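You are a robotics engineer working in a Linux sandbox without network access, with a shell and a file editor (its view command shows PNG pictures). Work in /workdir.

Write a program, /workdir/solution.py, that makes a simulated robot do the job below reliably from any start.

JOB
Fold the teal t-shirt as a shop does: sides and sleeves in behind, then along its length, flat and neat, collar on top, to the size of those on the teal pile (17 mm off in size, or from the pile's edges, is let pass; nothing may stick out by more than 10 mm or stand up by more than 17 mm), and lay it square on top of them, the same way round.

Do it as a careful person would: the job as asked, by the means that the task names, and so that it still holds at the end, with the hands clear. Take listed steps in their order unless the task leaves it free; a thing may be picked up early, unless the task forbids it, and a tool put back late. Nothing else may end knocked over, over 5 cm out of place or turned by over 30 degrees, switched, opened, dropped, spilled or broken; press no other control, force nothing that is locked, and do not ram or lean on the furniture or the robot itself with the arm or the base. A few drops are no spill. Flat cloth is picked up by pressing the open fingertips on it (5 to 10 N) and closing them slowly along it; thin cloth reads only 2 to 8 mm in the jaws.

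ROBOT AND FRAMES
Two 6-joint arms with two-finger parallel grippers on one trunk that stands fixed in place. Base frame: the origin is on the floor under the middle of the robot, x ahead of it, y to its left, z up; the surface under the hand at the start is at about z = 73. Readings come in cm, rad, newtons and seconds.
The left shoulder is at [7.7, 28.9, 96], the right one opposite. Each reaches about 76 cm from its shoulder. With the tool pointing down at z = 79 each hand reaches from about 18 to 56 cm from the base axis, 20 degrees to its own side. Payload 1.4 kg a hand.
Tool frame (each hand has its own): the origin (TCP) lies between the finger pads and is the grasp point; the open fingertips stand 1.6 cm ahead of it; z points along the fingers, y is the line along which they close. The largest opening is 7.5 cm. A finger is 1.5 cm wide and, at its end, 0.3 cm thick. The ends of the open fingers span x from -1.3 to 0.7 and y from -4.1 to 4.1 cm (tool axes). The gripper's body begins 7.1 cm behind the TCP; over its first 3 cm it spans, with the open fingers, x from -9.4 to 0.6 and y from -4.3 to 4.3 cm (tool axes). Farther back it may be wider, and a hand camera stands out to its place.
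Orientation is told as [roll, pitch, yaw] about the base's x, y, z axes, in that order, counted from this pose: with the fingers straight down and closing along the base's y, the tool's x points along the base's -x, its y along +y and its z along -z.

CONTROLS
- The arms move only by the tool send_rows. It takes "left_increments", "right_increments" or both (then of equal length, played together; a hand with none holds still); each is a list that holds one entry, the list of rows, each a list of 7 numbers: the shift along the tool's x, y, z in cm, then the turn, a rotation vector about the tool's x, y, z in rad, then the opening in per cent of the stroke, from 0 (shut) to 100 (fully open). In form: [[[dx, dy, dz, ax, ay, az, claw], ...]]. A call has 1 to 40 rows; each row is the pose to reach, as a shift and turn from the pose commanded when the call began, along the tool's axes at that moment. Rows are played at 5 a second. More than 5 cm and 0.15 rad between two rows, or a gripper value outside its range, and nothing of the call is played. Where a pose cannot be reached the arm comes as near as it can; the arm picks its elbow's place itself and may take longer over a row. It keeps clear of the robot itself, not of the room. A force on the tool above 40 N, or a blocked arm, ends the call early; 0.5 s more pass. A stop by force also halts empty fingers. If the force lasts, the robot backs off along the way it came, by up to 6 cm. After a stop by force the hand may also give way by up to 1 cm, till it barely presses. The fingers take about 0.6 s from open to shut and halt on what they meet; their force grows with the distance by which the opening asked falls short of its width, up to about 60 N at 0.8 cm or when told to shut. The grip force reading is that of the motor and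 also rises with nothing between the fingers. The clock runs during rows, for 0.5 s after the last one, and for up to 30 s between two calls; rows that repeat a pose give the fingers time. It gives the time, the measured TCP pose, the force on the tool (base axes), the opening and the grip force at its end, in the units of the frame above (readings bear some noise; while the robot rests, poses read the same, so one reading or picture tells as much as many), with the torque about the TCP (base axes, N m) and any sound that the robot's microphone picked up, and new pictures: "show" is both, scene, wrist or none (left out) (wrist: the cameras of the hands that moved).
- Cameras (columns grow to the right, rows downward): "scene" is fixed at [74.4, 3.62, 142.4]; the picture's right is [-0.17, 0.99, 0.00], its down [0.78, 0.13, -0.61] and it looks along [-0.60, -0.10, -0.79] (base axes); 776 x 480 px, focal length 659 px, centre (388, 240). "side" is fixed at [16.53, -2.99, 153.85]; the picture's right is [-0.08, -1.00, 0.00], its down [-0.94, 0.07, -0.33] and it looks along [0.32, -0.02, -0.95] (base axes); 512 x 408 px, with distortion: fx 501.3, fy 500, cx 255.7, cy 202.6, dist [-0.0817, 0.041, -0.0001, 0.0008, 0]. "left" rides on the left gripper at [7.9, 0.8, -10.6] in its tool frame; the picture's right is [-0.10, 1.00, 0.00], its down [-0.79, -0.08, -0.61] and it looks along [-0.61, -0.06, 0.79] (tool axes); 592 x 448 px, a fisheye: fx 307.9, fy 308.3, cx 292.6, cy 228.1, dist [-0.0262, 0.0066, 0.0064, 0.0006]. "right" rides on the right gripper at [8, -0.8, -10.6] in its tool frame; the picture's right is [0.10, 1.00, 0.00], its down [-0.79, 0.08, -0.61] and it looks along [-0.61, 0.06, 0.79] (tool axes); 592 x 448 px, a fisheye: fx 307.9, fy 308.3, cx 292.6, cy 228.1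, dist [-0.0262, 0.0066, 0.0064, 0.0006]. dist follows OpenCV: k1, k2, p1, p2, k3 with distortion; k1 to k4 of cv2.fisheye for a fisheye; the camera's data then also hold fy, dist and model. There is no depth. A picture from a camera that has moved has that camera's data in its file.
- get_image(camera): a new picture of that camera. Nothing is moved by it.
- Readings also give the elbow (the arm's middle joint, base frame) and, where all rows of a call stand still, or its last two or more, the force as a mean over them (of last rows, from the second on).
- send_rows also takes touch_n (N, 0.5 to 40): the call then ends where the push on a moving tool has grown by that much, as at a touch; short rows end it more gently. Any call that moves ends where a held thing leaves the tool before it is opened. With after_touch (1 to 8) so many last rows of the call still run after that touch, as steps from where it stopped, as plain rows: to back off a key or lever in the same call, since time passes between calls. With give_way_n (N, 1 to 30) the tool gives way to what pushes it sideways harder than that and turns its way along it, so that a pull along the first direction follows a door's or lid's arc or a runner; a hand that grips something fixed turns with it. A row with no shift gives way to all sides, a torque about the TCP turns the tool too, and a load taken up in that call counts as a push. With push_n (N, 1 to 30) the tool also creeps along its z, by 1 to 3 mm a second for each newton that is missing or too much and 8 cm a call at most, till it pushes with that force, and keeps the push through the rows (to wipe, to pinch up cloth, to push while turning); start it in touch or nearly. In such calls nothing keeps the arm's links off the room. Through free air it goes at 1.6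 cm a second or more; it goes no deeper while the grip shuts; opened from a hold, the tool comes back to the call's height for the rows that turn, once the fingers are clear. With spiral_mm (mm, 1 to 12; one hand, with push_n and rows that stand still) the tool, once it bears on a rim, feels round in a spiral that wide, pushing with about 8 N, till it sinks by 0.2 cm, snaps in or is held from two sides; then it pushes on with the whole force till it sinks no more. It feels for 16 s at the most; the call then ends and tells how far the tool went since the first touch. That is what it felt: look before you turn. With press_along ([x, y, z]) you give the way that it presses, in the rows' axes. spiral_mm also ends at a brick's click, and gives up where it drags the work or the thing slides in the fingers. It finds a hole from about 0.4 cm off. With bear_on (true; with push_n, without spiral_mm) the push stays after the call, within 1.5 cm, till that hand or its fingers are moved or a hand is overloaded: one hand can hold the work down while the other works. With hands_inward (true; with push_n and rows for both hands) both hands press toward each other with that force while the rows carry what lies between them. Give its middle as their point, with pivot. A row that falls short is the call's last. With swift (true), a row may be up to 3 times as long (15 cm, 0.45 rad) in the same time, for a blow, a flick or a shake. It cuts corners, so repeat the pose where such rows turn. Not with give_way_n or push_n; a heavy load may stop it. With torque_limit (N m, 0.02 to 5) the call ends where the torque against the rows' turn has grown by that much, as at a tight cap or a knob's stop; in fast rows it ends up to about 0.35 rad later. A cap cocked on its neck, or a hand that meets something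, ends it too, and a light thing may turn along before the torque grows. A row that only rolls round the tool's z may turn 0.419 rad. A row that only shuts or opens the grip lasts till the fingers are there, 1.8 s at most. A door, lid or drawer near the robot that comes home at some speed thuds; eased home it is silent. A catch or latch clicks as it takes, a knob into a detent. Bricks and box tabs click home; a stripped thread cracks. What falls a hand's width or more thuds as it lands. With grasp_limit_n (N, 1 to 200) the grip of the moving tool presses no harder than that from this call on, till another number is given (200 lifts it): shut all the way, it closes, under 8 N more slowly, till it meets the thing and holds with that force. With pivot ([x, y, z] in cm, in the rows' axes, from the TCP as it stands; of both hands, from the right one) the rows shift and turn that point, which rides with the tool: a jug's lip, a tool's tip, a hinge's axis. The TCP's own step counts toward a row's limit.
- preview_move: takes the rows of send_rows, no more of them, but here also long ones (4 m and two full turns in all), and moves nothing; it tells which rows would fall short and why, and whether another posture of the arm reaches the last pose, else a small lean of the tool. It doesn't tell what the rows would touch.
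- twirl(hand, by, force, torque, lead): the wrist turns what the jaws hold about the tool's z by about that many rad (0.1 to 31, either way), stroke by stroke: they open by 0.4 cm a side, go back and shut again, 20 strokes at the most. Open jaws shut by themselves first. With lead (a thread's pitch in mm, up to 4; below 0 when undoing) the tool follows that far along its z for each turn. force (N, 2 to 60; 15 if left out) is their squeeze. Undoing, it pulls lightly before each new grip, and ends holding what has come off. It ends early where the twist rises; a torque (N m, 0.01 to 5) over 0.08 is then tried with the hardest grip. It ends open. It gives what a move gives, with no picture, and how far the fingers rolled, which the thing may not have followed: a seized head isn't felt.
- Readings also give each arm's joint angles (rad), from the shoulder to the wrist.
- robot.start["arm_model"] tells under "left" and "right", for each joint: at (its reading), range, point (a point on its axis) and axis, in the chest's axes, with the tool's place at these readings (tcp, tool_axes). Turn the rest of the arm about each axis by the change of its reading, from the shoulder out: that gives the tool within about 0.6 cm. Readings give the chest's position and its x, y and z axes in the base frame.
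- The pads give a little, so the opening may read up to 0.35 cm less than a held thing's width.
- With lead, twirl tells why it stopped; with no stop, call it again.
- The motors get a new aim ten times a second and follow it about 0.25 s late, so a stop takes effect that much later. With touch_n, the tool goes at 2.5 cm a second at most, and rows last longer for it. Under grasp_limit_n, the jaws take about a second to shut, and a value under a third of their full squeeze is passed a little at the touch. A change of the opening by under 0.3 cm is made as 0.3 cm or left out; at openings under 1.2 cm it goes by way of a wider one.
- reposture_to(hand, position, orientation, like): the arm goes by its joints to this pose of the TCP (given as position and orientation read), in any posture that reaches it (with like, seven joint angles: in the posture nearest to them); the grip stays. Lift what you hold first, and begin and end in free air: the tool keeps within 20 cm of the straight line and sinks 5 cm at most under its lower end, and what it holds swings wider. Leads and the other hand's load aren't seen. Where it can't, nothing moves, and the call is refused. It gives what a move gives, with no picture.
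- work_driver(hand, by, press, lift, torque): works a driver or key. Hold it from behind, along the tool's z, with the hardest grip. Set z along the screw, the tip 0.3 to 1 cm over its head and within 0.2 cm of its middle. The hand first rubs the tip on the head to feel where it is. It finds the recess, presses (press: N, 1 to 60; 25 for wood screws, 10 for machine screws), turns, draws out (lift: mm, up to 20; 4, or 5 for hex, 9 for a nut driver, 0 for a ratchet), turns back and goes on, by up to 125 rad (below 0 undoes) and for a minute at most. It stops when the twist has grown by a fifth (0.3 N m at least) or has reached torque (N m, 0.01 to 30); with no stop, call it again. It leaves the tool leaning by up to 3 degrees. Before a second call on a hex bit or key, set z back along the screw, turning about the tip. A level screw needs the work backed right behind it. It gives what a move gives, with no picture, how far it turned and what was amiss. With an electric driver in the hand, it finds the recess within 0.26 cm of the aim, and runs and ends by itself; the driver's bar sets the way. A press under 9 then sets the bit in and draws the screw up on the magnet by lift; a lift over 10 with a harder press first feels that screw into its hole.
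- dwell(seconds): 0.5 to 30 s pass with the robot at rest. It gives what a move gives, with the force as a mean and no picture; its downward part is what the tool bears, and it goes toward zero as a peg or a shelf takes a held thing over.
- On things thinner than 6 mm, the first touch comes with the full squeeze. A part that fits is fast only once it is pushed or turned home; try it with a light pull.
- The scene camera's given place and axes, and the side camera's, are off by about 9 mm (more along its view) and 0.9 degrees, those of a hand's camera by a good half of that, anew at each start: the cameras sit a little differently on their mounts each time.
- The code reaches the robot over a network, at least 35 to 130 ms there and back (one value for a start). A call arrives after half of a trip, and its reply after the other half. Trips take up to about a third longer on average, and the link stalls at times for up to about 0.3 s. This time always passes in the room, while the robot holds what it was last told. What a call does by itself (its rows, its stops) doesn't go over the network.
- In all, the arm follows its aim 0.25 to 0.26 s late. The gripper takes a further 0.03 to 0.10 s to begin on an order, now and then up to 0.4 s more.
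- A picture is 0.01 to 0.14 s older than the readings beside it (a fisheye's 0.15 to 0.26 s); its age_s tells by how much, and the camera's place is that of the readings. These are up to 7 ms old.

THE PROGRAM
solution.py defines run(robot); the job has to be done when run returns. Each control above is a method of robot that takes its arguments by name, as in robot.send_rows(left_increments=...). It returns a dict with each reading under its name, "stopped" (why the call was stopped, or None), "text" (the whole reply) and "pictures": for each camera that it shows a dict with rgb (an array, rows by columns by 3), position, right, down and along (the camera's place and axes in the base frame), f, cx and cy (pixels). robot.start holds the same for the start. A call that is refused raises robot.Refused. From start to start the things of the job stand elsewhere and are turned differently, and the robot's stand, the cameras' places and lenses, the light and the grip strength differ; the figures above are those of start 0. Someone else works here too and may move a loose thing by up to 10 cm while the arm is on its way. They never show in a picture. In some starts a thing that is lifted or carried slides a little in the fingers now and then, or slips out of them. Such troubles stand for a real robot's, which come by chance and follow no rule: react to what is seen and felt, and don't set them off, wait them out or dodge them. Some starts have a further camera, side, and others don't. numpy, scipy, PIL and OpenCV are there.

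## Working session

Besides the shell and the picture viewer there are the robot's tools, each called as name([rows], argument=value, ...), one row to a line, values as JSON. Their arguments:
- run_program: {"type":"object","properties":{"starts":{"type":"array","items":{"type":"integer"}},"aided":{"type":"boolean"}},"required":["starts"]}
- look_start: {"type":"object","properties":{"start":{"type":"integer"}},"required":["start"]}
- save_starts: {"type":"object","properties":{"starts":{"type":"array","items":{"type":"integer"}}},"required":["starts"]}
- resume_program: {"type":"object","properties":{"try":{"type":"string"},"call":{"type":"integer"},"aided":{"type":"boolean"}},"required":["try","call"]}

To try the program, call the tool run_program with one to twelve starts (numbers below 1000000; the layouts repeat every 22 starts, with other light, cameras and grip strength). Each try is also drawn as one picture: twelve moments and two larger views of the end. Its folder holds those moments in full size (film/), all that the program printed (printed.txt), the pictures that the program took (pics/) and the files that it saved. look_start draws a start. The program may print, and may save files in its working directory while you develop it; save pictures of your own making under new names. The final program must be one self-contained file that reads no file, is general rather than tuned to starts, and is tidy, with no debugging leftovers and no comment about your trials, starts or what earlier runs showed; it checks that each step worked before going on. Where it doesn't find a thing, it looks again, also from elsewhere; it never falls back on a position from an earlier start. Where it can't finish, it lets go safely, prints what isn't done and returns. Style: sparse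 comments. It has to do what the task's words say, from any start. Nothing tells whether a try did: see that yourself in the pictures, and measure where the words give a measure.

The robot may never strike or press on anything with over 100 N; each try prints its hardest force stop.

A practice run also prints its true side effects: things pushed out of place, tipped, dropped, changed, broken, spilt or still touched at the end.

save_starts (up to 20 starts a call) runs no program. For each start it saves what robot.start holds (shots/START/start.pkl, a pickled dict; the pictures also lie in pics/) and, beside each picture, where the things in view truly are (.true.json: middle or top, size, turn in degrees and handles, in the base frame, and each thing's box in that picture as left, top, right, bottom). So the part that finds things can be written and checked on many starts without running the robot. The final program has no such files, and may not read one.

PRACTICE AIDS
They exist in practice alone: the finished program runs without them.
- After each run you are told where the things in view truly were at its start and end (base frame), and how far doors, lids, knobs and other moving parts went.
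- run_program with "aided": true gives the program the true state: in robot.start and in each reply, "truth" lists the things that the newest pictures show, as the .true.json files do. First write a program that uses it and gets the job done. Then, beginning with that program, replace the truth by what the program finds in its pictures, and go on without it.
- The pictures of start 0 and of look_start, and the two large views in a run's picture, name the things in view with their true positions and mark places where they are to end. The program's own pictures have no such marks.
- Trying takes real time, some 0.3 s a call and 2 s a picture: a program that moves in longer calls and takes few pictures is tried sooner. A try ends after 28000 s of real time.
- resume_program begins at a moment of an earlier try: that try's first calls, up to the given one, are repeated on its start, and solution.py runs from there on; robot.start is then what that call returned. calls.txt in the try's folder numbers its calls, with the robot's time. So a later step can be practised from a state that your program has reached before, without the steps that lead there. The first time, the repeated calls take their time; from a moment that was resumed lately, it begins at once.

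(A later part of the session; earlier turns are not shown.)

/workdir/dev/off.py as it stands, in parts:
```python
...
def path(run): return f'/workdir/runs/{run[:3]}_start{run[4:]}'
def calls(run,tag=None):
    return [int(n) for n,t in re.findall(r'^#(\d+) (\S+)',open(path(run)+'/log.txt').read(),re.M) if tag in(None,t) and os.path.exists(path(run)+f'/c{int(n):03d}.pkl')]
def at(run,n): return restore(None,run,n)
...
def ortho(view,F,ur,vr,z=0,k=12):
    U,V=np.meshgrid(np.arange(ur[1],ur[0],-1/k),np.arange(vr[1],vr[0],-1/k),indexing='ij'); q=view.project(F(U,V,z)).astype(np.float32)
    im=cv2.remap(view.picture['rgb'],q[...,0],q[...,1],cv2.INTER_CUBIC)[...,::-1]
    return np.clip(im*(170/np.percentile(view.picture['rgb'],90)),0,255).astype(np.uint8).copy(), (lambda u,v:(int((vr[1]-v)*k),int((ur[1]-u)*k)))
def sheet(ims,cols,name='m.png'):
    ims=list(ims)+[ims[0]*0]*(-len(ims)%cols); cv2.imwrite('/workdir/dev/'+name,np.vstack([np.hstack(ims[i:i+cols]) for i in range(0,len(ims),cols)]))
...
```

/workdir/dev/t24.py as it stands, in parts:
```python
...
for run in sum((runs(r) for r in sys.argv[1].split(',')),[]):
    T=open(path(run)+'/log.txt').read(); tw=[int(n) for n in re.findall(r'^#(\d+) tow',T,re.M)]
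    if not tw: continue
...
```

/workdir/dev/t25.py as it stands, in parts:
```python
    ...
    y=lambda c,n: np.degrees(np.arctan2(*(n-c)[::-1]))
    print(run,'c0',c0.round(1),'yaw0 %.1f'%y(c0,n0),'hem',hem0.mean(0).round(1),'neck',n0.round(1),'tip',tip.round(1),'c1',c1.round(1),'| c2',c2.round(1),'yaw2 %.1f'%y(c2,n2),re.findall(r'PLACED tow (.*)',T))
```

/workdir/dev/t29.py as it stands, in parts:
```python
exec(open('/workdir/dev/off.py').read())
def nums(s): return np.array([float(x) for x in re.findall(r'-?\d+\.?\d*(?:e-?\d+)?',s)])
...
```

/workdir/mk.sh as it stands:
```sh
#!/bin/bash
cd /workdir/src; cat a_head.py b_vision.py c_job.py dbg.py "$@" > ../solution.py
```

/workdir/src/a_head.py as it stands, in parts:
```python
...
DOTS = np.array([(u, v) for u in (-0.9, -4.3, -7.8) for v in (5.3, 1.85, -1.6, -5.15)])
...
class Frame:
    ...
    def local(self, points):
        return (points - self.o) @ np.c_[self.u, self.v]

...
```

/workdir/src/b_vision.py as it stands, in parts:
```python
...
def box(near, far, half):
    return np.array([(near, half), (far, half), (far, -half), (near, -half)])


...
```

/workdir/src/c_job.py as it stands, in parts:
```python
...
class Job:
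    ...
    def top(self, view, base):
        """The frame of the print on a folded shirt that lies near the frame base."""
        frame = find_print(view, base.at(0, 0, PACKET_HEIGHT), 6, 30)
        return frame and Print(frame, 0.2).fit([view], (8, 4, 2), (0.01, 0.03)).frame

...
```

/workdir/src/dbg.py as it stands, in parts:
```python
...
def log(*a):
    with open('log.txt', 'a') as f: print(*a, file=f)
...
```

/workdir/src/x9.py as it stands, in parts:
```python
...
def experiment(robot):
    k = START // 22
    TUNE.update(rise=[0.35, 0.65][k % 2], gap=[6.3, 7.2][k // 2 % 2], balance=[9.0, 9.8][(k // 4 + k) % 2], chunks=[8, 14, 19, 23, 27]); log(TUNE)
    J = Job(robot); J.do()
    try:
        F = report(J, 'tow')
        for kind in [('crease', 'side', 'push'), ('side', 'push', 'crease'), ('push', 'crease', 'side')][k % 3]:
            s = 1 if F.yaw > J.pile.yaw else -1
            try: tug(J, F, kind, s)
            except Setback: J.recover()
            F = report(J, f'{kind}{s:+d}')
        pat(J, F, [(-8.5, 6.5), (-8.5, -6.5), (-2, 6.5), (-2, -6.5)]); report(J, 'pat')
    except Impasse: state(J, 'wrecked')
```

```bash
cd /workdir; cat > dev/t30.py <<'E'
exec(open('/workdir/dev/off.py').read())
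import time
ims=[]
for run in sum((runs(r) for r in sys.argv[1].split(',')),[]):
    T=open(path(run)+'/log.txt').read(); tw=[int(n) for n in re.findall(r'^#(\d+) tow',T,re.M)]
    if not tw: continue
    hs=[n for n in calls(run,'hover') if n>tw[-1]]
    if not hs: continue
    J=at(run,hs[0]); v=J.views[0]; t0=time.time(); F=J.top(v,J.pile); P=J.pile
    im,f=ortho(v,P,(-16,16),(-14,14),2.4,9); cv2.putText(im,run+f" {v.agreement:.2f}",(4,14),0,0.5,(0,255,255),1); cv2.rectangle(im,f(11.45,9.45),f(-11.45,-9.45),(0,255,255),1)
    if F:
        print(run,P.local(F.o).round(1),np.degrees(F.yaw-P.yaw).round(1),round(v.agreement,2),round(time.time()-t0,2),re.findall('PLACED tow (.*)',T))
        for d in P.local(F(*DOTS.T)): cv2.circle(im,f(*d),3,(255,0,0),-1)
        cv2.polylines(im,[np.array([f(*c) for c in P.local(F(*box(-11.45,11.45,9.45).T))])],True,(255,0,0))
    ims.append(im)
sheet(ims,7)
E
sleep 1; python3 dev/t30.py 030,026
```

```text
030_25 [-0.   0.5] -1.6 1.0 0.1 ['0.75 [-0.47  0.35] -6.0']
030_48 [2. 1.] 10.8 1.0 0.1 ['0.91 [0.68 0.58] 8.0']
030_77 [1.2 1.1] 8.5 0.75 0.1 ['0.73 [0.33 1.48] 7.0']
030_100 [2.  3.1] 15.6 1.0 0.1 ['0.9 [1.   2.21] 13.0']
030_175 [1.3 1.7] 14.4 1.0 0.1 ['0.77 [0.37 0.81] 8.0']
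030_184 [1.7 2.8] 7.5 1.0 0.1 ['0.92 [0.6  1.59] 2.0']
030_207 [ 0.8 -0.2] -1.4 0.5 0.1 ['0.56 [-0.46 -0.29] 1.0']
030_247 [1.1 1.3] 5.5 1.0 0.1 ['0.87 [0.02 1.35] 3.0']
026_0 [1.2 0.9] 5.4 1.0 0.11 ['0.8 [0.24 0.49] 3.0']
026_77 [ 2.6 -0. ] 6.8 0.92 0.11 ['0.75 [1.6  0.13] 7.0']
026_149 [ 2.  -0.2] 5.8 1.0 0.11 ['0.73 [ 1.13 -0.51] 1.0']
026_207 [ 0.2 -1.4] -3.7 1.0 0.1 ['0.71 [-1.3  -0.84] -9.0']
```

View /workdir/dev/m.png

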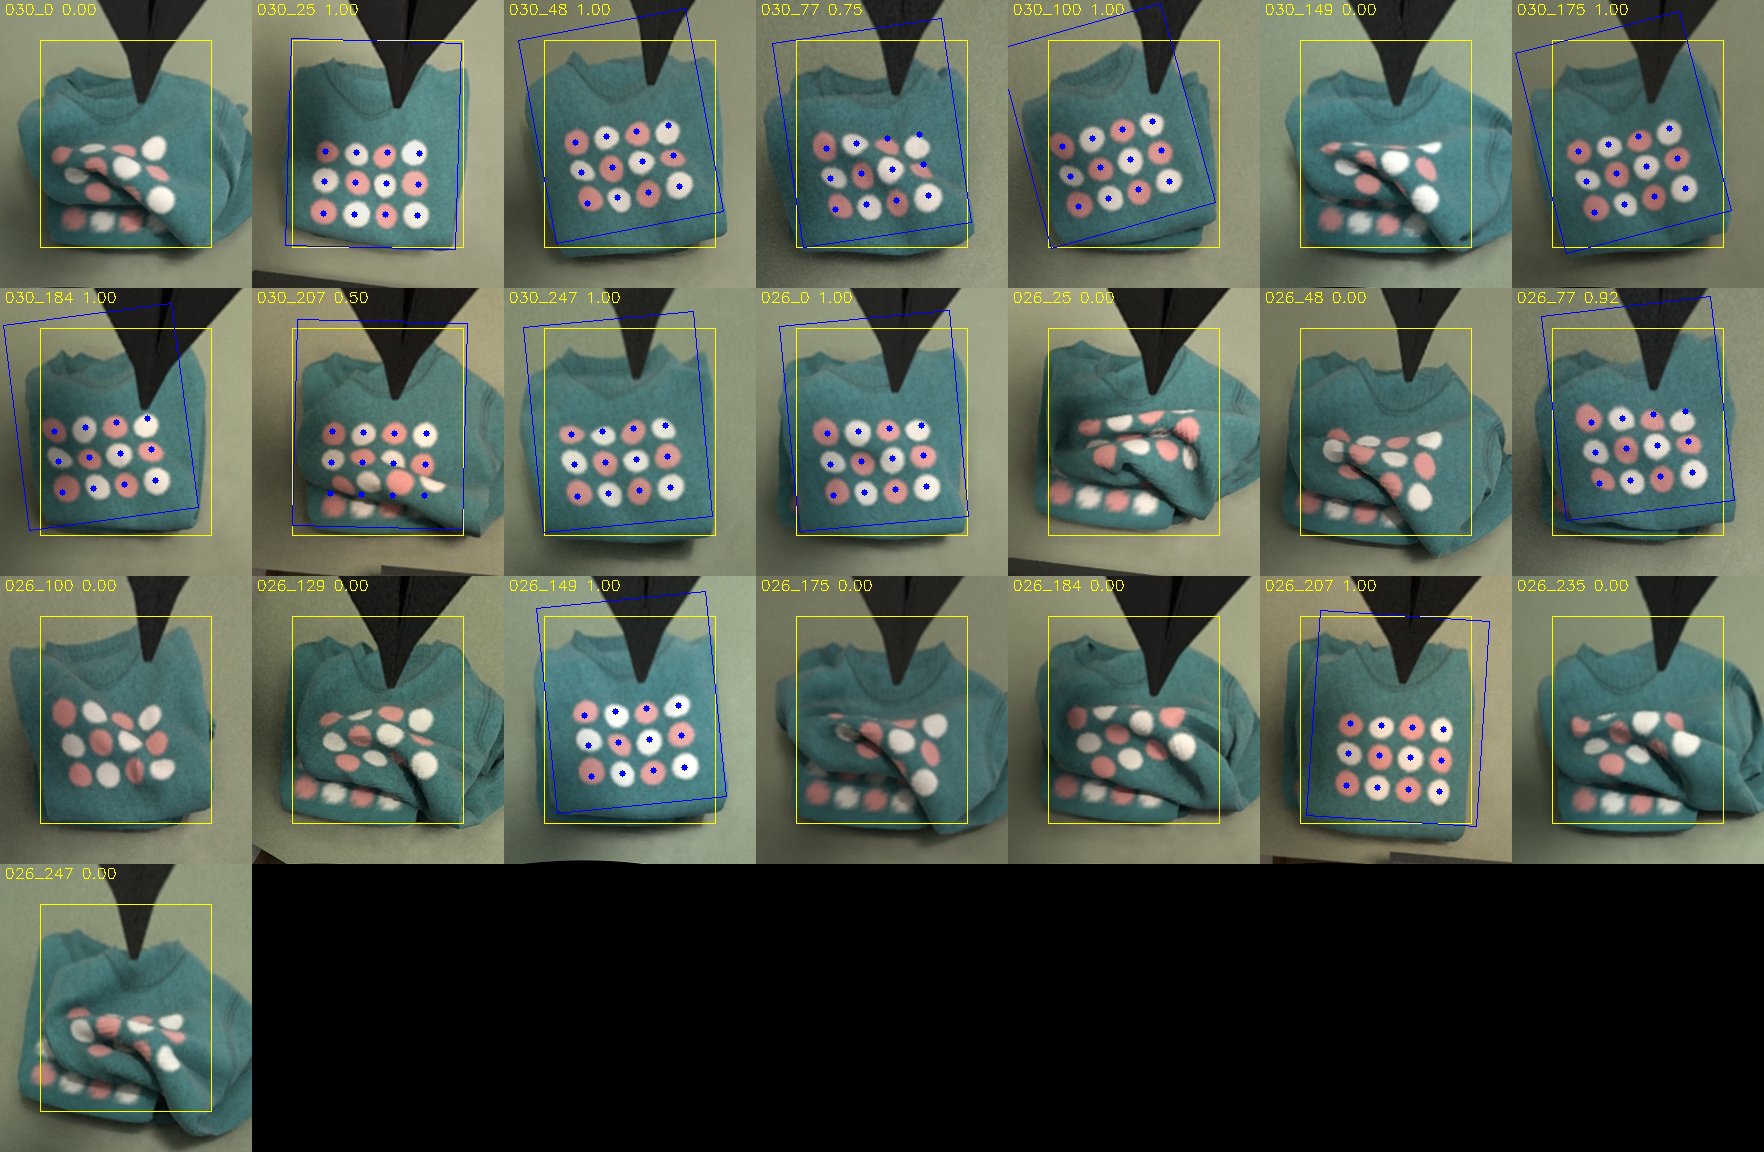

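```bash
cd /workdir; sed -i "s/            s = 1 if F.yaw > J.pile.yaw else -1/            s = 1 if F.yaw > J.pile.yaw else -1\n            if kind == 'crease' and F(-11.45, -s * 5.5)[0] < 25: continue/" src/x9.py; ./mk.sh x9.py; python3 dev/mock2.py q 25 207 | grep -v "^PLACED\|^STATE\|^GRIP" | tail -12
```

```text
== 25 #73 hover t=183.6
#6 fold_side t=19.4 gap 1.3 at 15/18 stand 1.3 swift elbow 37
#7 pinch t=21.8 gap 2.1 at 0/9 stand 0.7 elbow 40
#8 pinch t=24.2 gap 3.8 at 0/9 stand 0.7 elbow 43
#9 pinch t=25.2 gap 0.8 at 1/2 stand 2.0 swift elbow 41
#28 pinch t=73.6 gap 0.9 at 2/3 stand 31.6 swift elbow 54
#29 fold_length t=77.6 gap 0.7 at 0/17 stand 27.2 swift elbow 67
== 207 #73 hover t=184.4
#14 pinch t=40.0 gap 2.7 at 0/10 stand 0.8 elbow 40
#15 pinch t=42.4 gap 4.8 at 0/9 stand 0.8 elbow 43
#28 pinch t=73.0 gap 0.9 at 2/3 stand 32.0 swift elbow 55
#29 fold_length t=77.0 gap 0.7 at 0/17 stand 27.3 swift elbow 67
```

run_program(starts=[0,25,48,77,100,129,149,175,184,207,235,247], aided=true)

```text
start 0: the program ran to its end; ended at 240 s after 85 calls; force stops 0; side effects: none; picture: runs/031_start0/film.png
truly, at the start (base frame, cm): teal t-shirt middle [48.6, -5.9, 73.2], its own corners (two of the hem, then the upper outer ends) [[23.1, -18.7, 73.2], [28.3, 14.2, 73.2], [63.9, 17.2, 73.3], [56.0, -32.6, 73.3]], the middle of its top edge [68.6, -9.1, 73.2], 100% lying open; folded teal t-shirt middle [43.7, 36.8, 76.1], turned -108.0 degrees; folded teal t-shirt middle [44.3, 35.9, 74.0], turned -111.0 degrees
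truly, at the end (base frame, cm): teal t-shirt middle [39.5, 35.5, 78.1], its own corners (two of the hem, then the upper outer ends) [[48.5, 35.5, 77.7], [45.7, 28.3, 78.2], [34.0, 28.4, 75.8], [41.4, 37.0, 78.0]], the middle of its top edge [50.4, 32.8, 77.3], 30% lying open; folded teal t-shirt middle [43.8, 37.3, 76.1], turned -110.0 degrees; folded teal t-shirt middle [44.3, 35.9, 74.0], turned -111.0 degrees

start 25: the program ran to its end; ended at 224 s after 77 calls; force stops 0; side effects: none; picture: runs/031_start25/film.png
truly, at the start (base frame, cm): teal t-shirt middle [46.7, -8.5, 73.2], its own corners (two of the hem, then the upper outer ends) [[31.1, -32.4, 73.2], [19.0, -1.4, 73.2], [48.2, 19.2, 73.3], [66.5, -27.8, 73.3]], the middle of its top edge [65.6, -1.1, 73.2], 100% lying open; folded teal t-shirt middle [32.0, 32.0, 76.1], turned -82.0 degrees; folded teal t-shirt middle [33.3, 31.8, 74.0], turned -85.0 degrees
truly, at the end (base frame, cm): teal t-shirt middle [29.6, 29.1, 78.3], its own corners (two of the hem, then the upper outer ends) [[38.4, 33.4, 78.3], [37.3, 28.5, 78.0], [31.9, 24.2, 78.5], [24.2, 33.2, 78.0]], the middle of its top edge [40.9, 31.6, 77.3], 28% lying open; folded teal t-shirt middle [32.0, 31.6, 76.1], turned -80.0 degrees; folded teal t-shirt middle [33.4, 31.7, 74.0], turned -83.0 degrees

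start 48: the program ran to its end; ended at 233 s after 74 calls; force stops 0; side effects: none; picture: runs/031_start48/film.png
truly, at the start (base frame, cm): teal t-shirt middle [43.4, 9.3, 73.2], its own corners (two of the hem, then the upper outer ends) [[17.3, -2.2, 73.2], [24.2, 30.3, 73.2], [59.8, 31.6, 73.3], [49.4, -17.8, 73.3]], the middle of its top edge [63.2, 5.1, 73.2], 100% lying open; folded teal t-shirt middle [40.1, 60.3, 76.1], turned -72.0 degrees; folded teal t-shirt middle [41.4, 60.3, 74.0], turned -75.0 degrees
truly, at the end (base frame, cm): teal t-shirt middle [46.6, 35.5, 74.5], its own corners (two of the hem, then the upper outer ends) [[53.5, 39.7, 73.9], [56.3, 35.2, 74.5], [48.4, 35.7, 73.5], [45.4, 38.9, 73.7]], the middle of its top edge [57.3, 38.6, 73.2], 30% lying open; folded teal t-shirt middle [40.1, 60.3, 76.1], turned -72.0 degrees; folded teal t-shirt middle [41.4, 60.3, 74.0], turned -75.0 degrees
error

start 77: the program ran to its end; ended at 173 s after 59 calls; force stops 0; side effects: none; picture: runs/031_start77/film.png
truly, at the start (base frame, cm): teal t-shirt middle [51.4, -2.6, 73.2], its own corners (two of the hem, then the upper outer ends) [[30.0, -21.4, 73.2], [26.8, 11.7, 73.2], [60.4, 23.6, 73.3], [65.3, -26.7, 73.3]], the middle of its top edge [71.6, -0.7, 73.2], 100% lying open
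truly, at the end (base frame, cm): teal t-shirt middle [52.1, 47.8, 78.5], its own corners (two of the hem, then the upper outer ends) [[60.2, 52.8, 77.9], [60.5, 45.0, 78.7], [53.3, 43.6, 78.4], [50.8, 50.7, 79.2]], the middle of its top edge [60.8, 55.1, 77.3], 31% lying open; folded teal t-shirt middle [53.1, 46.6, 76.1], turned -75.0 degrees; folded teal t-shirt middle [54.5, 46.7, 74.0], turned -78.0 degrees

start 100: the program ran to its end; ended at 173 s after 54 calls; force stops 0; side effects: none; picture: runs/031_start100/film.png
truly, at the start (base frame, cm): teal t-shirt middle [53.3, 9.3, 73.2], its own corners (two of the hem, then the upper outer ends) [[29.0, -5.6, 73.2], [31.5, 27.6, 73.2], [66.7, 33.6, 73.3], [62.9, -16.8, 73.3]], the middle of its top edge [73.5, 7.7, 73.2], 100% lying open; folded teal t-shirt middle [50.8, 46.6, 76.1], turned -71.0 degrees; folded teal t-shirt middle [52.1, 46.5, 74.0], turned -73.0 degrees
truly, at the end (base frame, cm): teal t-shirt middle [50.9, 45.6, 78.9], its own corners (two of the hem, then the upper outer ends) [[55.0, 53.6, 77.3], [59.0, 45.4, 78.7], [53.3, 43.4, 77.7], [48.0, 46.6, 77.6]], the middle of its top edge [58.7, 53.3, 77.3], 29% lying open; folded teal t-shirt middle [50.8, 46.6, 76.1], turned -71.0 degrees; folded teal t-shirt middle [52.1, 46.5, 74.0], turned -73.0 degrees

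start 129: the program ran to its end; ended at 207 s after 74 calls; force stops 0; side effects: none; picture: runs/031_start129/film.png
truly, at the start (base frame, cm): teal t-shirt middle [43.3, -3.4, 73.2], its own corners (two of the hem, then the upper outer ends) [[17.4, -15.3, 73.2], [23.7, 17.3, 73.2], [59.4, 19.2, 73.3], [49.8, -30.4, 73.3]], the middle of its top edge [63.2, -7.3, 73.2], 100% lying open; folded teal t-shirt middle [34.0, 49.2, 76.1], turned -59.0 degrees; folded teal t-shirt middle [35.2, 48.7, 74.0], turned -62.0 degrees
truly, at the end (base frame, cm): teal t-shirt middle [29.2, 49.0, 77.5], its own corners (two of the hem, then the upper outer ends) [[38.8, 52.0, 78.1], [39.0, 47.7, 78.5], [33.3, 43.0, 78.3], [24.7, 54.1, 74.9]], the middle of its top edge [38.3, 55.1, 78.5], 32% lying open; folded teal t-shirt middle [33.9, 49.4, 76.1], turned -60.0 degrees; folded teal t-shirt middle [35.1, 48.7, 74.0], turned -62.0 degrees

start 149: the program ran to its end; ended at 183 s after 55 calls; force stops 0; side effects: none; picture: runs/031_start149/film.png
truly, at the start (base frame, cm): teal t-shirt middle [46.2, 11.1, 73.2], its own corners (two of the hem, then the upper outer ends) [[26.1, -9.1, 73.2], [20.6, 23.7, 73.2], [53.4, 37.9, 73.3], [61.7, -11.9, 73.3]], the middle of its top edge [66.2, 14.4, 73.2], 100% lying open; folded teal t-shirt middle [41.5, 55.5, 76.1], turned -111.0 degrees; folded teal t-shirt middle [42.1, 54.8, 74.0], turned -114.0 degrees
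truly, at the end (base frame, cm): teal t-shirt middle [40.3, 55.6, 78.6], its own corners (two of the hem, then the upper outer ends) [[48.9, 55.0, 78.6], [46.4, 49.7, 78.0], [40.2, 49.8, 78.0], [40.6, 56.2, 77.6]], the middle of its top edge [51.7, 54.8, 77.7], 29% lying open; folded teal t-shirt middle [41.5, 55.5, 76.1], turned -111.0 degrees; folded teal t-shirt middle [42.1, 54.8, 74.0], turned -114.0 degrees

start 175: the program ran to its end; ended at 233 s after 73 calls; force stops 0; side effects: child tee is still touched; picture: runs/031_start175/film.png
truly, at the start (base frame, cm): teal t-shirt middle [51.2, -4.0, 73.2], its own corners (two of the hem, then the upper outer ends) [[29.2, -22.1, 73.2], [27.0, 11.2, 73.2], [61.0, 22.0, 73.3], [64.3, -28.4, 73.3]], the middle of its top edge [71.4, -2.7, 73.2], 100% lying open; folded teal t-shirt middle [45.2, 46.9, 76.1], turned -111.0 degrees; folded teal t-shirt middle [45.8, 46.2, 74.0], turned -113.0 degrees
truly, at the end (base frame, cm): teal t-shirt middle [38.4, 47.8, 89.2], its own corners (two of the hem, then the upper outer ends) [[43.5, 49.7, 92.5], [45.4, 45.3, 77.6], [41.7, 43.4, 77.2], [36.6, 49.2, 95.4]], the middle of its top edge [44.9, 49.7, 87.5], 15% lying open; folded teal t-shirt middle [45.2, 47.0, 76.1], turned -111.0 degrees; folded teal t-shirt middle [45.8, 46.2, 74.0], turned -113.0 degrees

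start 184: the program ran to its end; ended at 244 s after 87 calls; force stops 0; side effects: none; picture: runs/031_start184/film.png
truly, at the start (base frame, cm): teal t-shirt middle [47.6, -15.5, 73.2], its own corners (two of the hem, then the upper outer ends) [[24.6, -32.3, 73.2], [24.3, 1.0, 73.2], [58.9, 9.8, 73.3], [59.3, -40.6, 73.3]], the middle of its top edge [67.9, -15.4, 73.2], 100% lying open; folded teal t-shirt middle [38.9, 30.3, 76.1], turned -83.0 degrees; folded teal t-shirt middle [40.2, 30.1, 74.0], turned -85.0 degrees
truly, at the end (base frame, cm): teal t-shirt middle [36.7, 31.5, 78.2], its own corners (two of the hem, then the upper outer ends) [[44.1, 36.0, 78.1], [44.8, 28.4, 78.1], [39.5, 28.4, 78.4], [37.7, 40.5, 77.1]], the middle of its top edge [48.6, 34.3, 77.3], 32% lying open; folded teal t-shirt middle [39.3, 31.6, 76.1], turned -90.0 degrees; folded teal t-shirt middle [40.3, 30.4, 74.0], turned -88.0 degrees

start 207: the program ran to its end; ended at 181 s after 62 calls; force stops 0; side effects: none; picture: runs/031_start207/film.png
truly, at the start (base frame, cm): teal t-shirt middle [47.3, 10.7, 73.2], its own corners (two of the hem, then the upper outer ends) [[24.4, -6.3, 73.2], [23.9, 27.0, 73.2], [58.4, 36.1, 73.3], [59.2, -14.3, 73.3]], the middle of its top edge [67.6, 11.0, 73.2], 100% lying open; folded teal t-shirt middle [30.8, 44.9, 76.1], turned -85.0 degrees; folded teal t-shirt middle [32.2, 44.5, 74.0], turned -88.0 degrees
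truly, at the end (base frame, cm): teal t-shirt middle [28.7, 45.4, 78.6], its own corners (two of the hem, then the upper outer ends) [[36.0, 46.6, 78.0], [36.5, 40.5, 78.2], [31.6, 42.5, 77.6], [28.6, 47.3, 78.6]], the middle of its top edge [40.3, 47.4, 77.4], 30% lying open; folded teal t-shirt middle [30.8, 44.9, 76.1], turned -85.0 degrees; folded teal t-shirt middle [32.2, 44.5, 74.0], turned -88.0 degrees

start 235: the program ran to its end; ended at 222 s after 76 calls; force stops 0; side effects: none; picture: runs/031_start235/film.png
truly, at the start (base frame, cm): teal t-shirt middle [43.4, -6.4, 73.2], its own corners (two of the hem, then the upper outer ends) [[19.3, -21.6, 73.2], [21.3, 11.6, 73.2], [56.5, 18.0, 73.3], [53.3, -32.3, 73.3]], the middle of its top edge [63.7, -7.7, 73.2], 100% lying open
truly, at the end (base frame, cm): teal t-shirt middle [51.7, 16.3, 74.2], its own corners (two of the hem, then the upper outer ends) [[59.4, 19.1, 73.9], [59.6, 12.1, 74.2], [53.9, 7.6, 74.4], [51.3, 20.1, 73.8]], the middle of its top edge [63.3, 20.5, 73.2], 33% lying open; folded teal t-shirt middle [49.0, 42.5, 76.1], turned -81.0 degrees; folded teal t-shirt middle [50.4, 42.5, 74.0], turned -84.0 degrees
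error

start 247: the program ran to its end; ended at 40 s after 8 calls; force stops 0; side effects: child tee is still touched; picture: runs/031_start247/film.png
truly, at the start (base frame, cm): teal t-shirt middle [51.7, 5.4, 73.2], its own corners (two of the hem, then the upper outer ends) [[29.1, -11.9, 73.2], [28.1, 21.4, 73.2], [62.4, 31.0, 73.3], [63.9, -19.5, 73.3]], the middle of its top edge [72.0, 6.0, 73.2], 100% lying open; folded teal t-shirt middle [46.9, 44.9, 76.1], turned -119.0 degrees; folded teal t-shirt middle [47.2, 44.2, 74.0], turned -122.0 degrees
truly, at the end (base frame, cm): teal t-shirt middle [49.7, 0.6, 73.3], its own corners (two of the hem, then the upper outer ends) [[26.6, -16.0, 73.2], [27.2, 15.5, 74.1], [60.1, 23.8, 74.1], [60.9, -24.6, 73.2]], the middle of its top edge [69.8, 0.6, 73.2], 100% lying open; folded teal t-shirt middle [47.2, 44.2, 74.0], turned -122.0 degrees; folded teal t-shirt middle [46.9, 44.9, 76.1], turned -119.0 degrees
error
```

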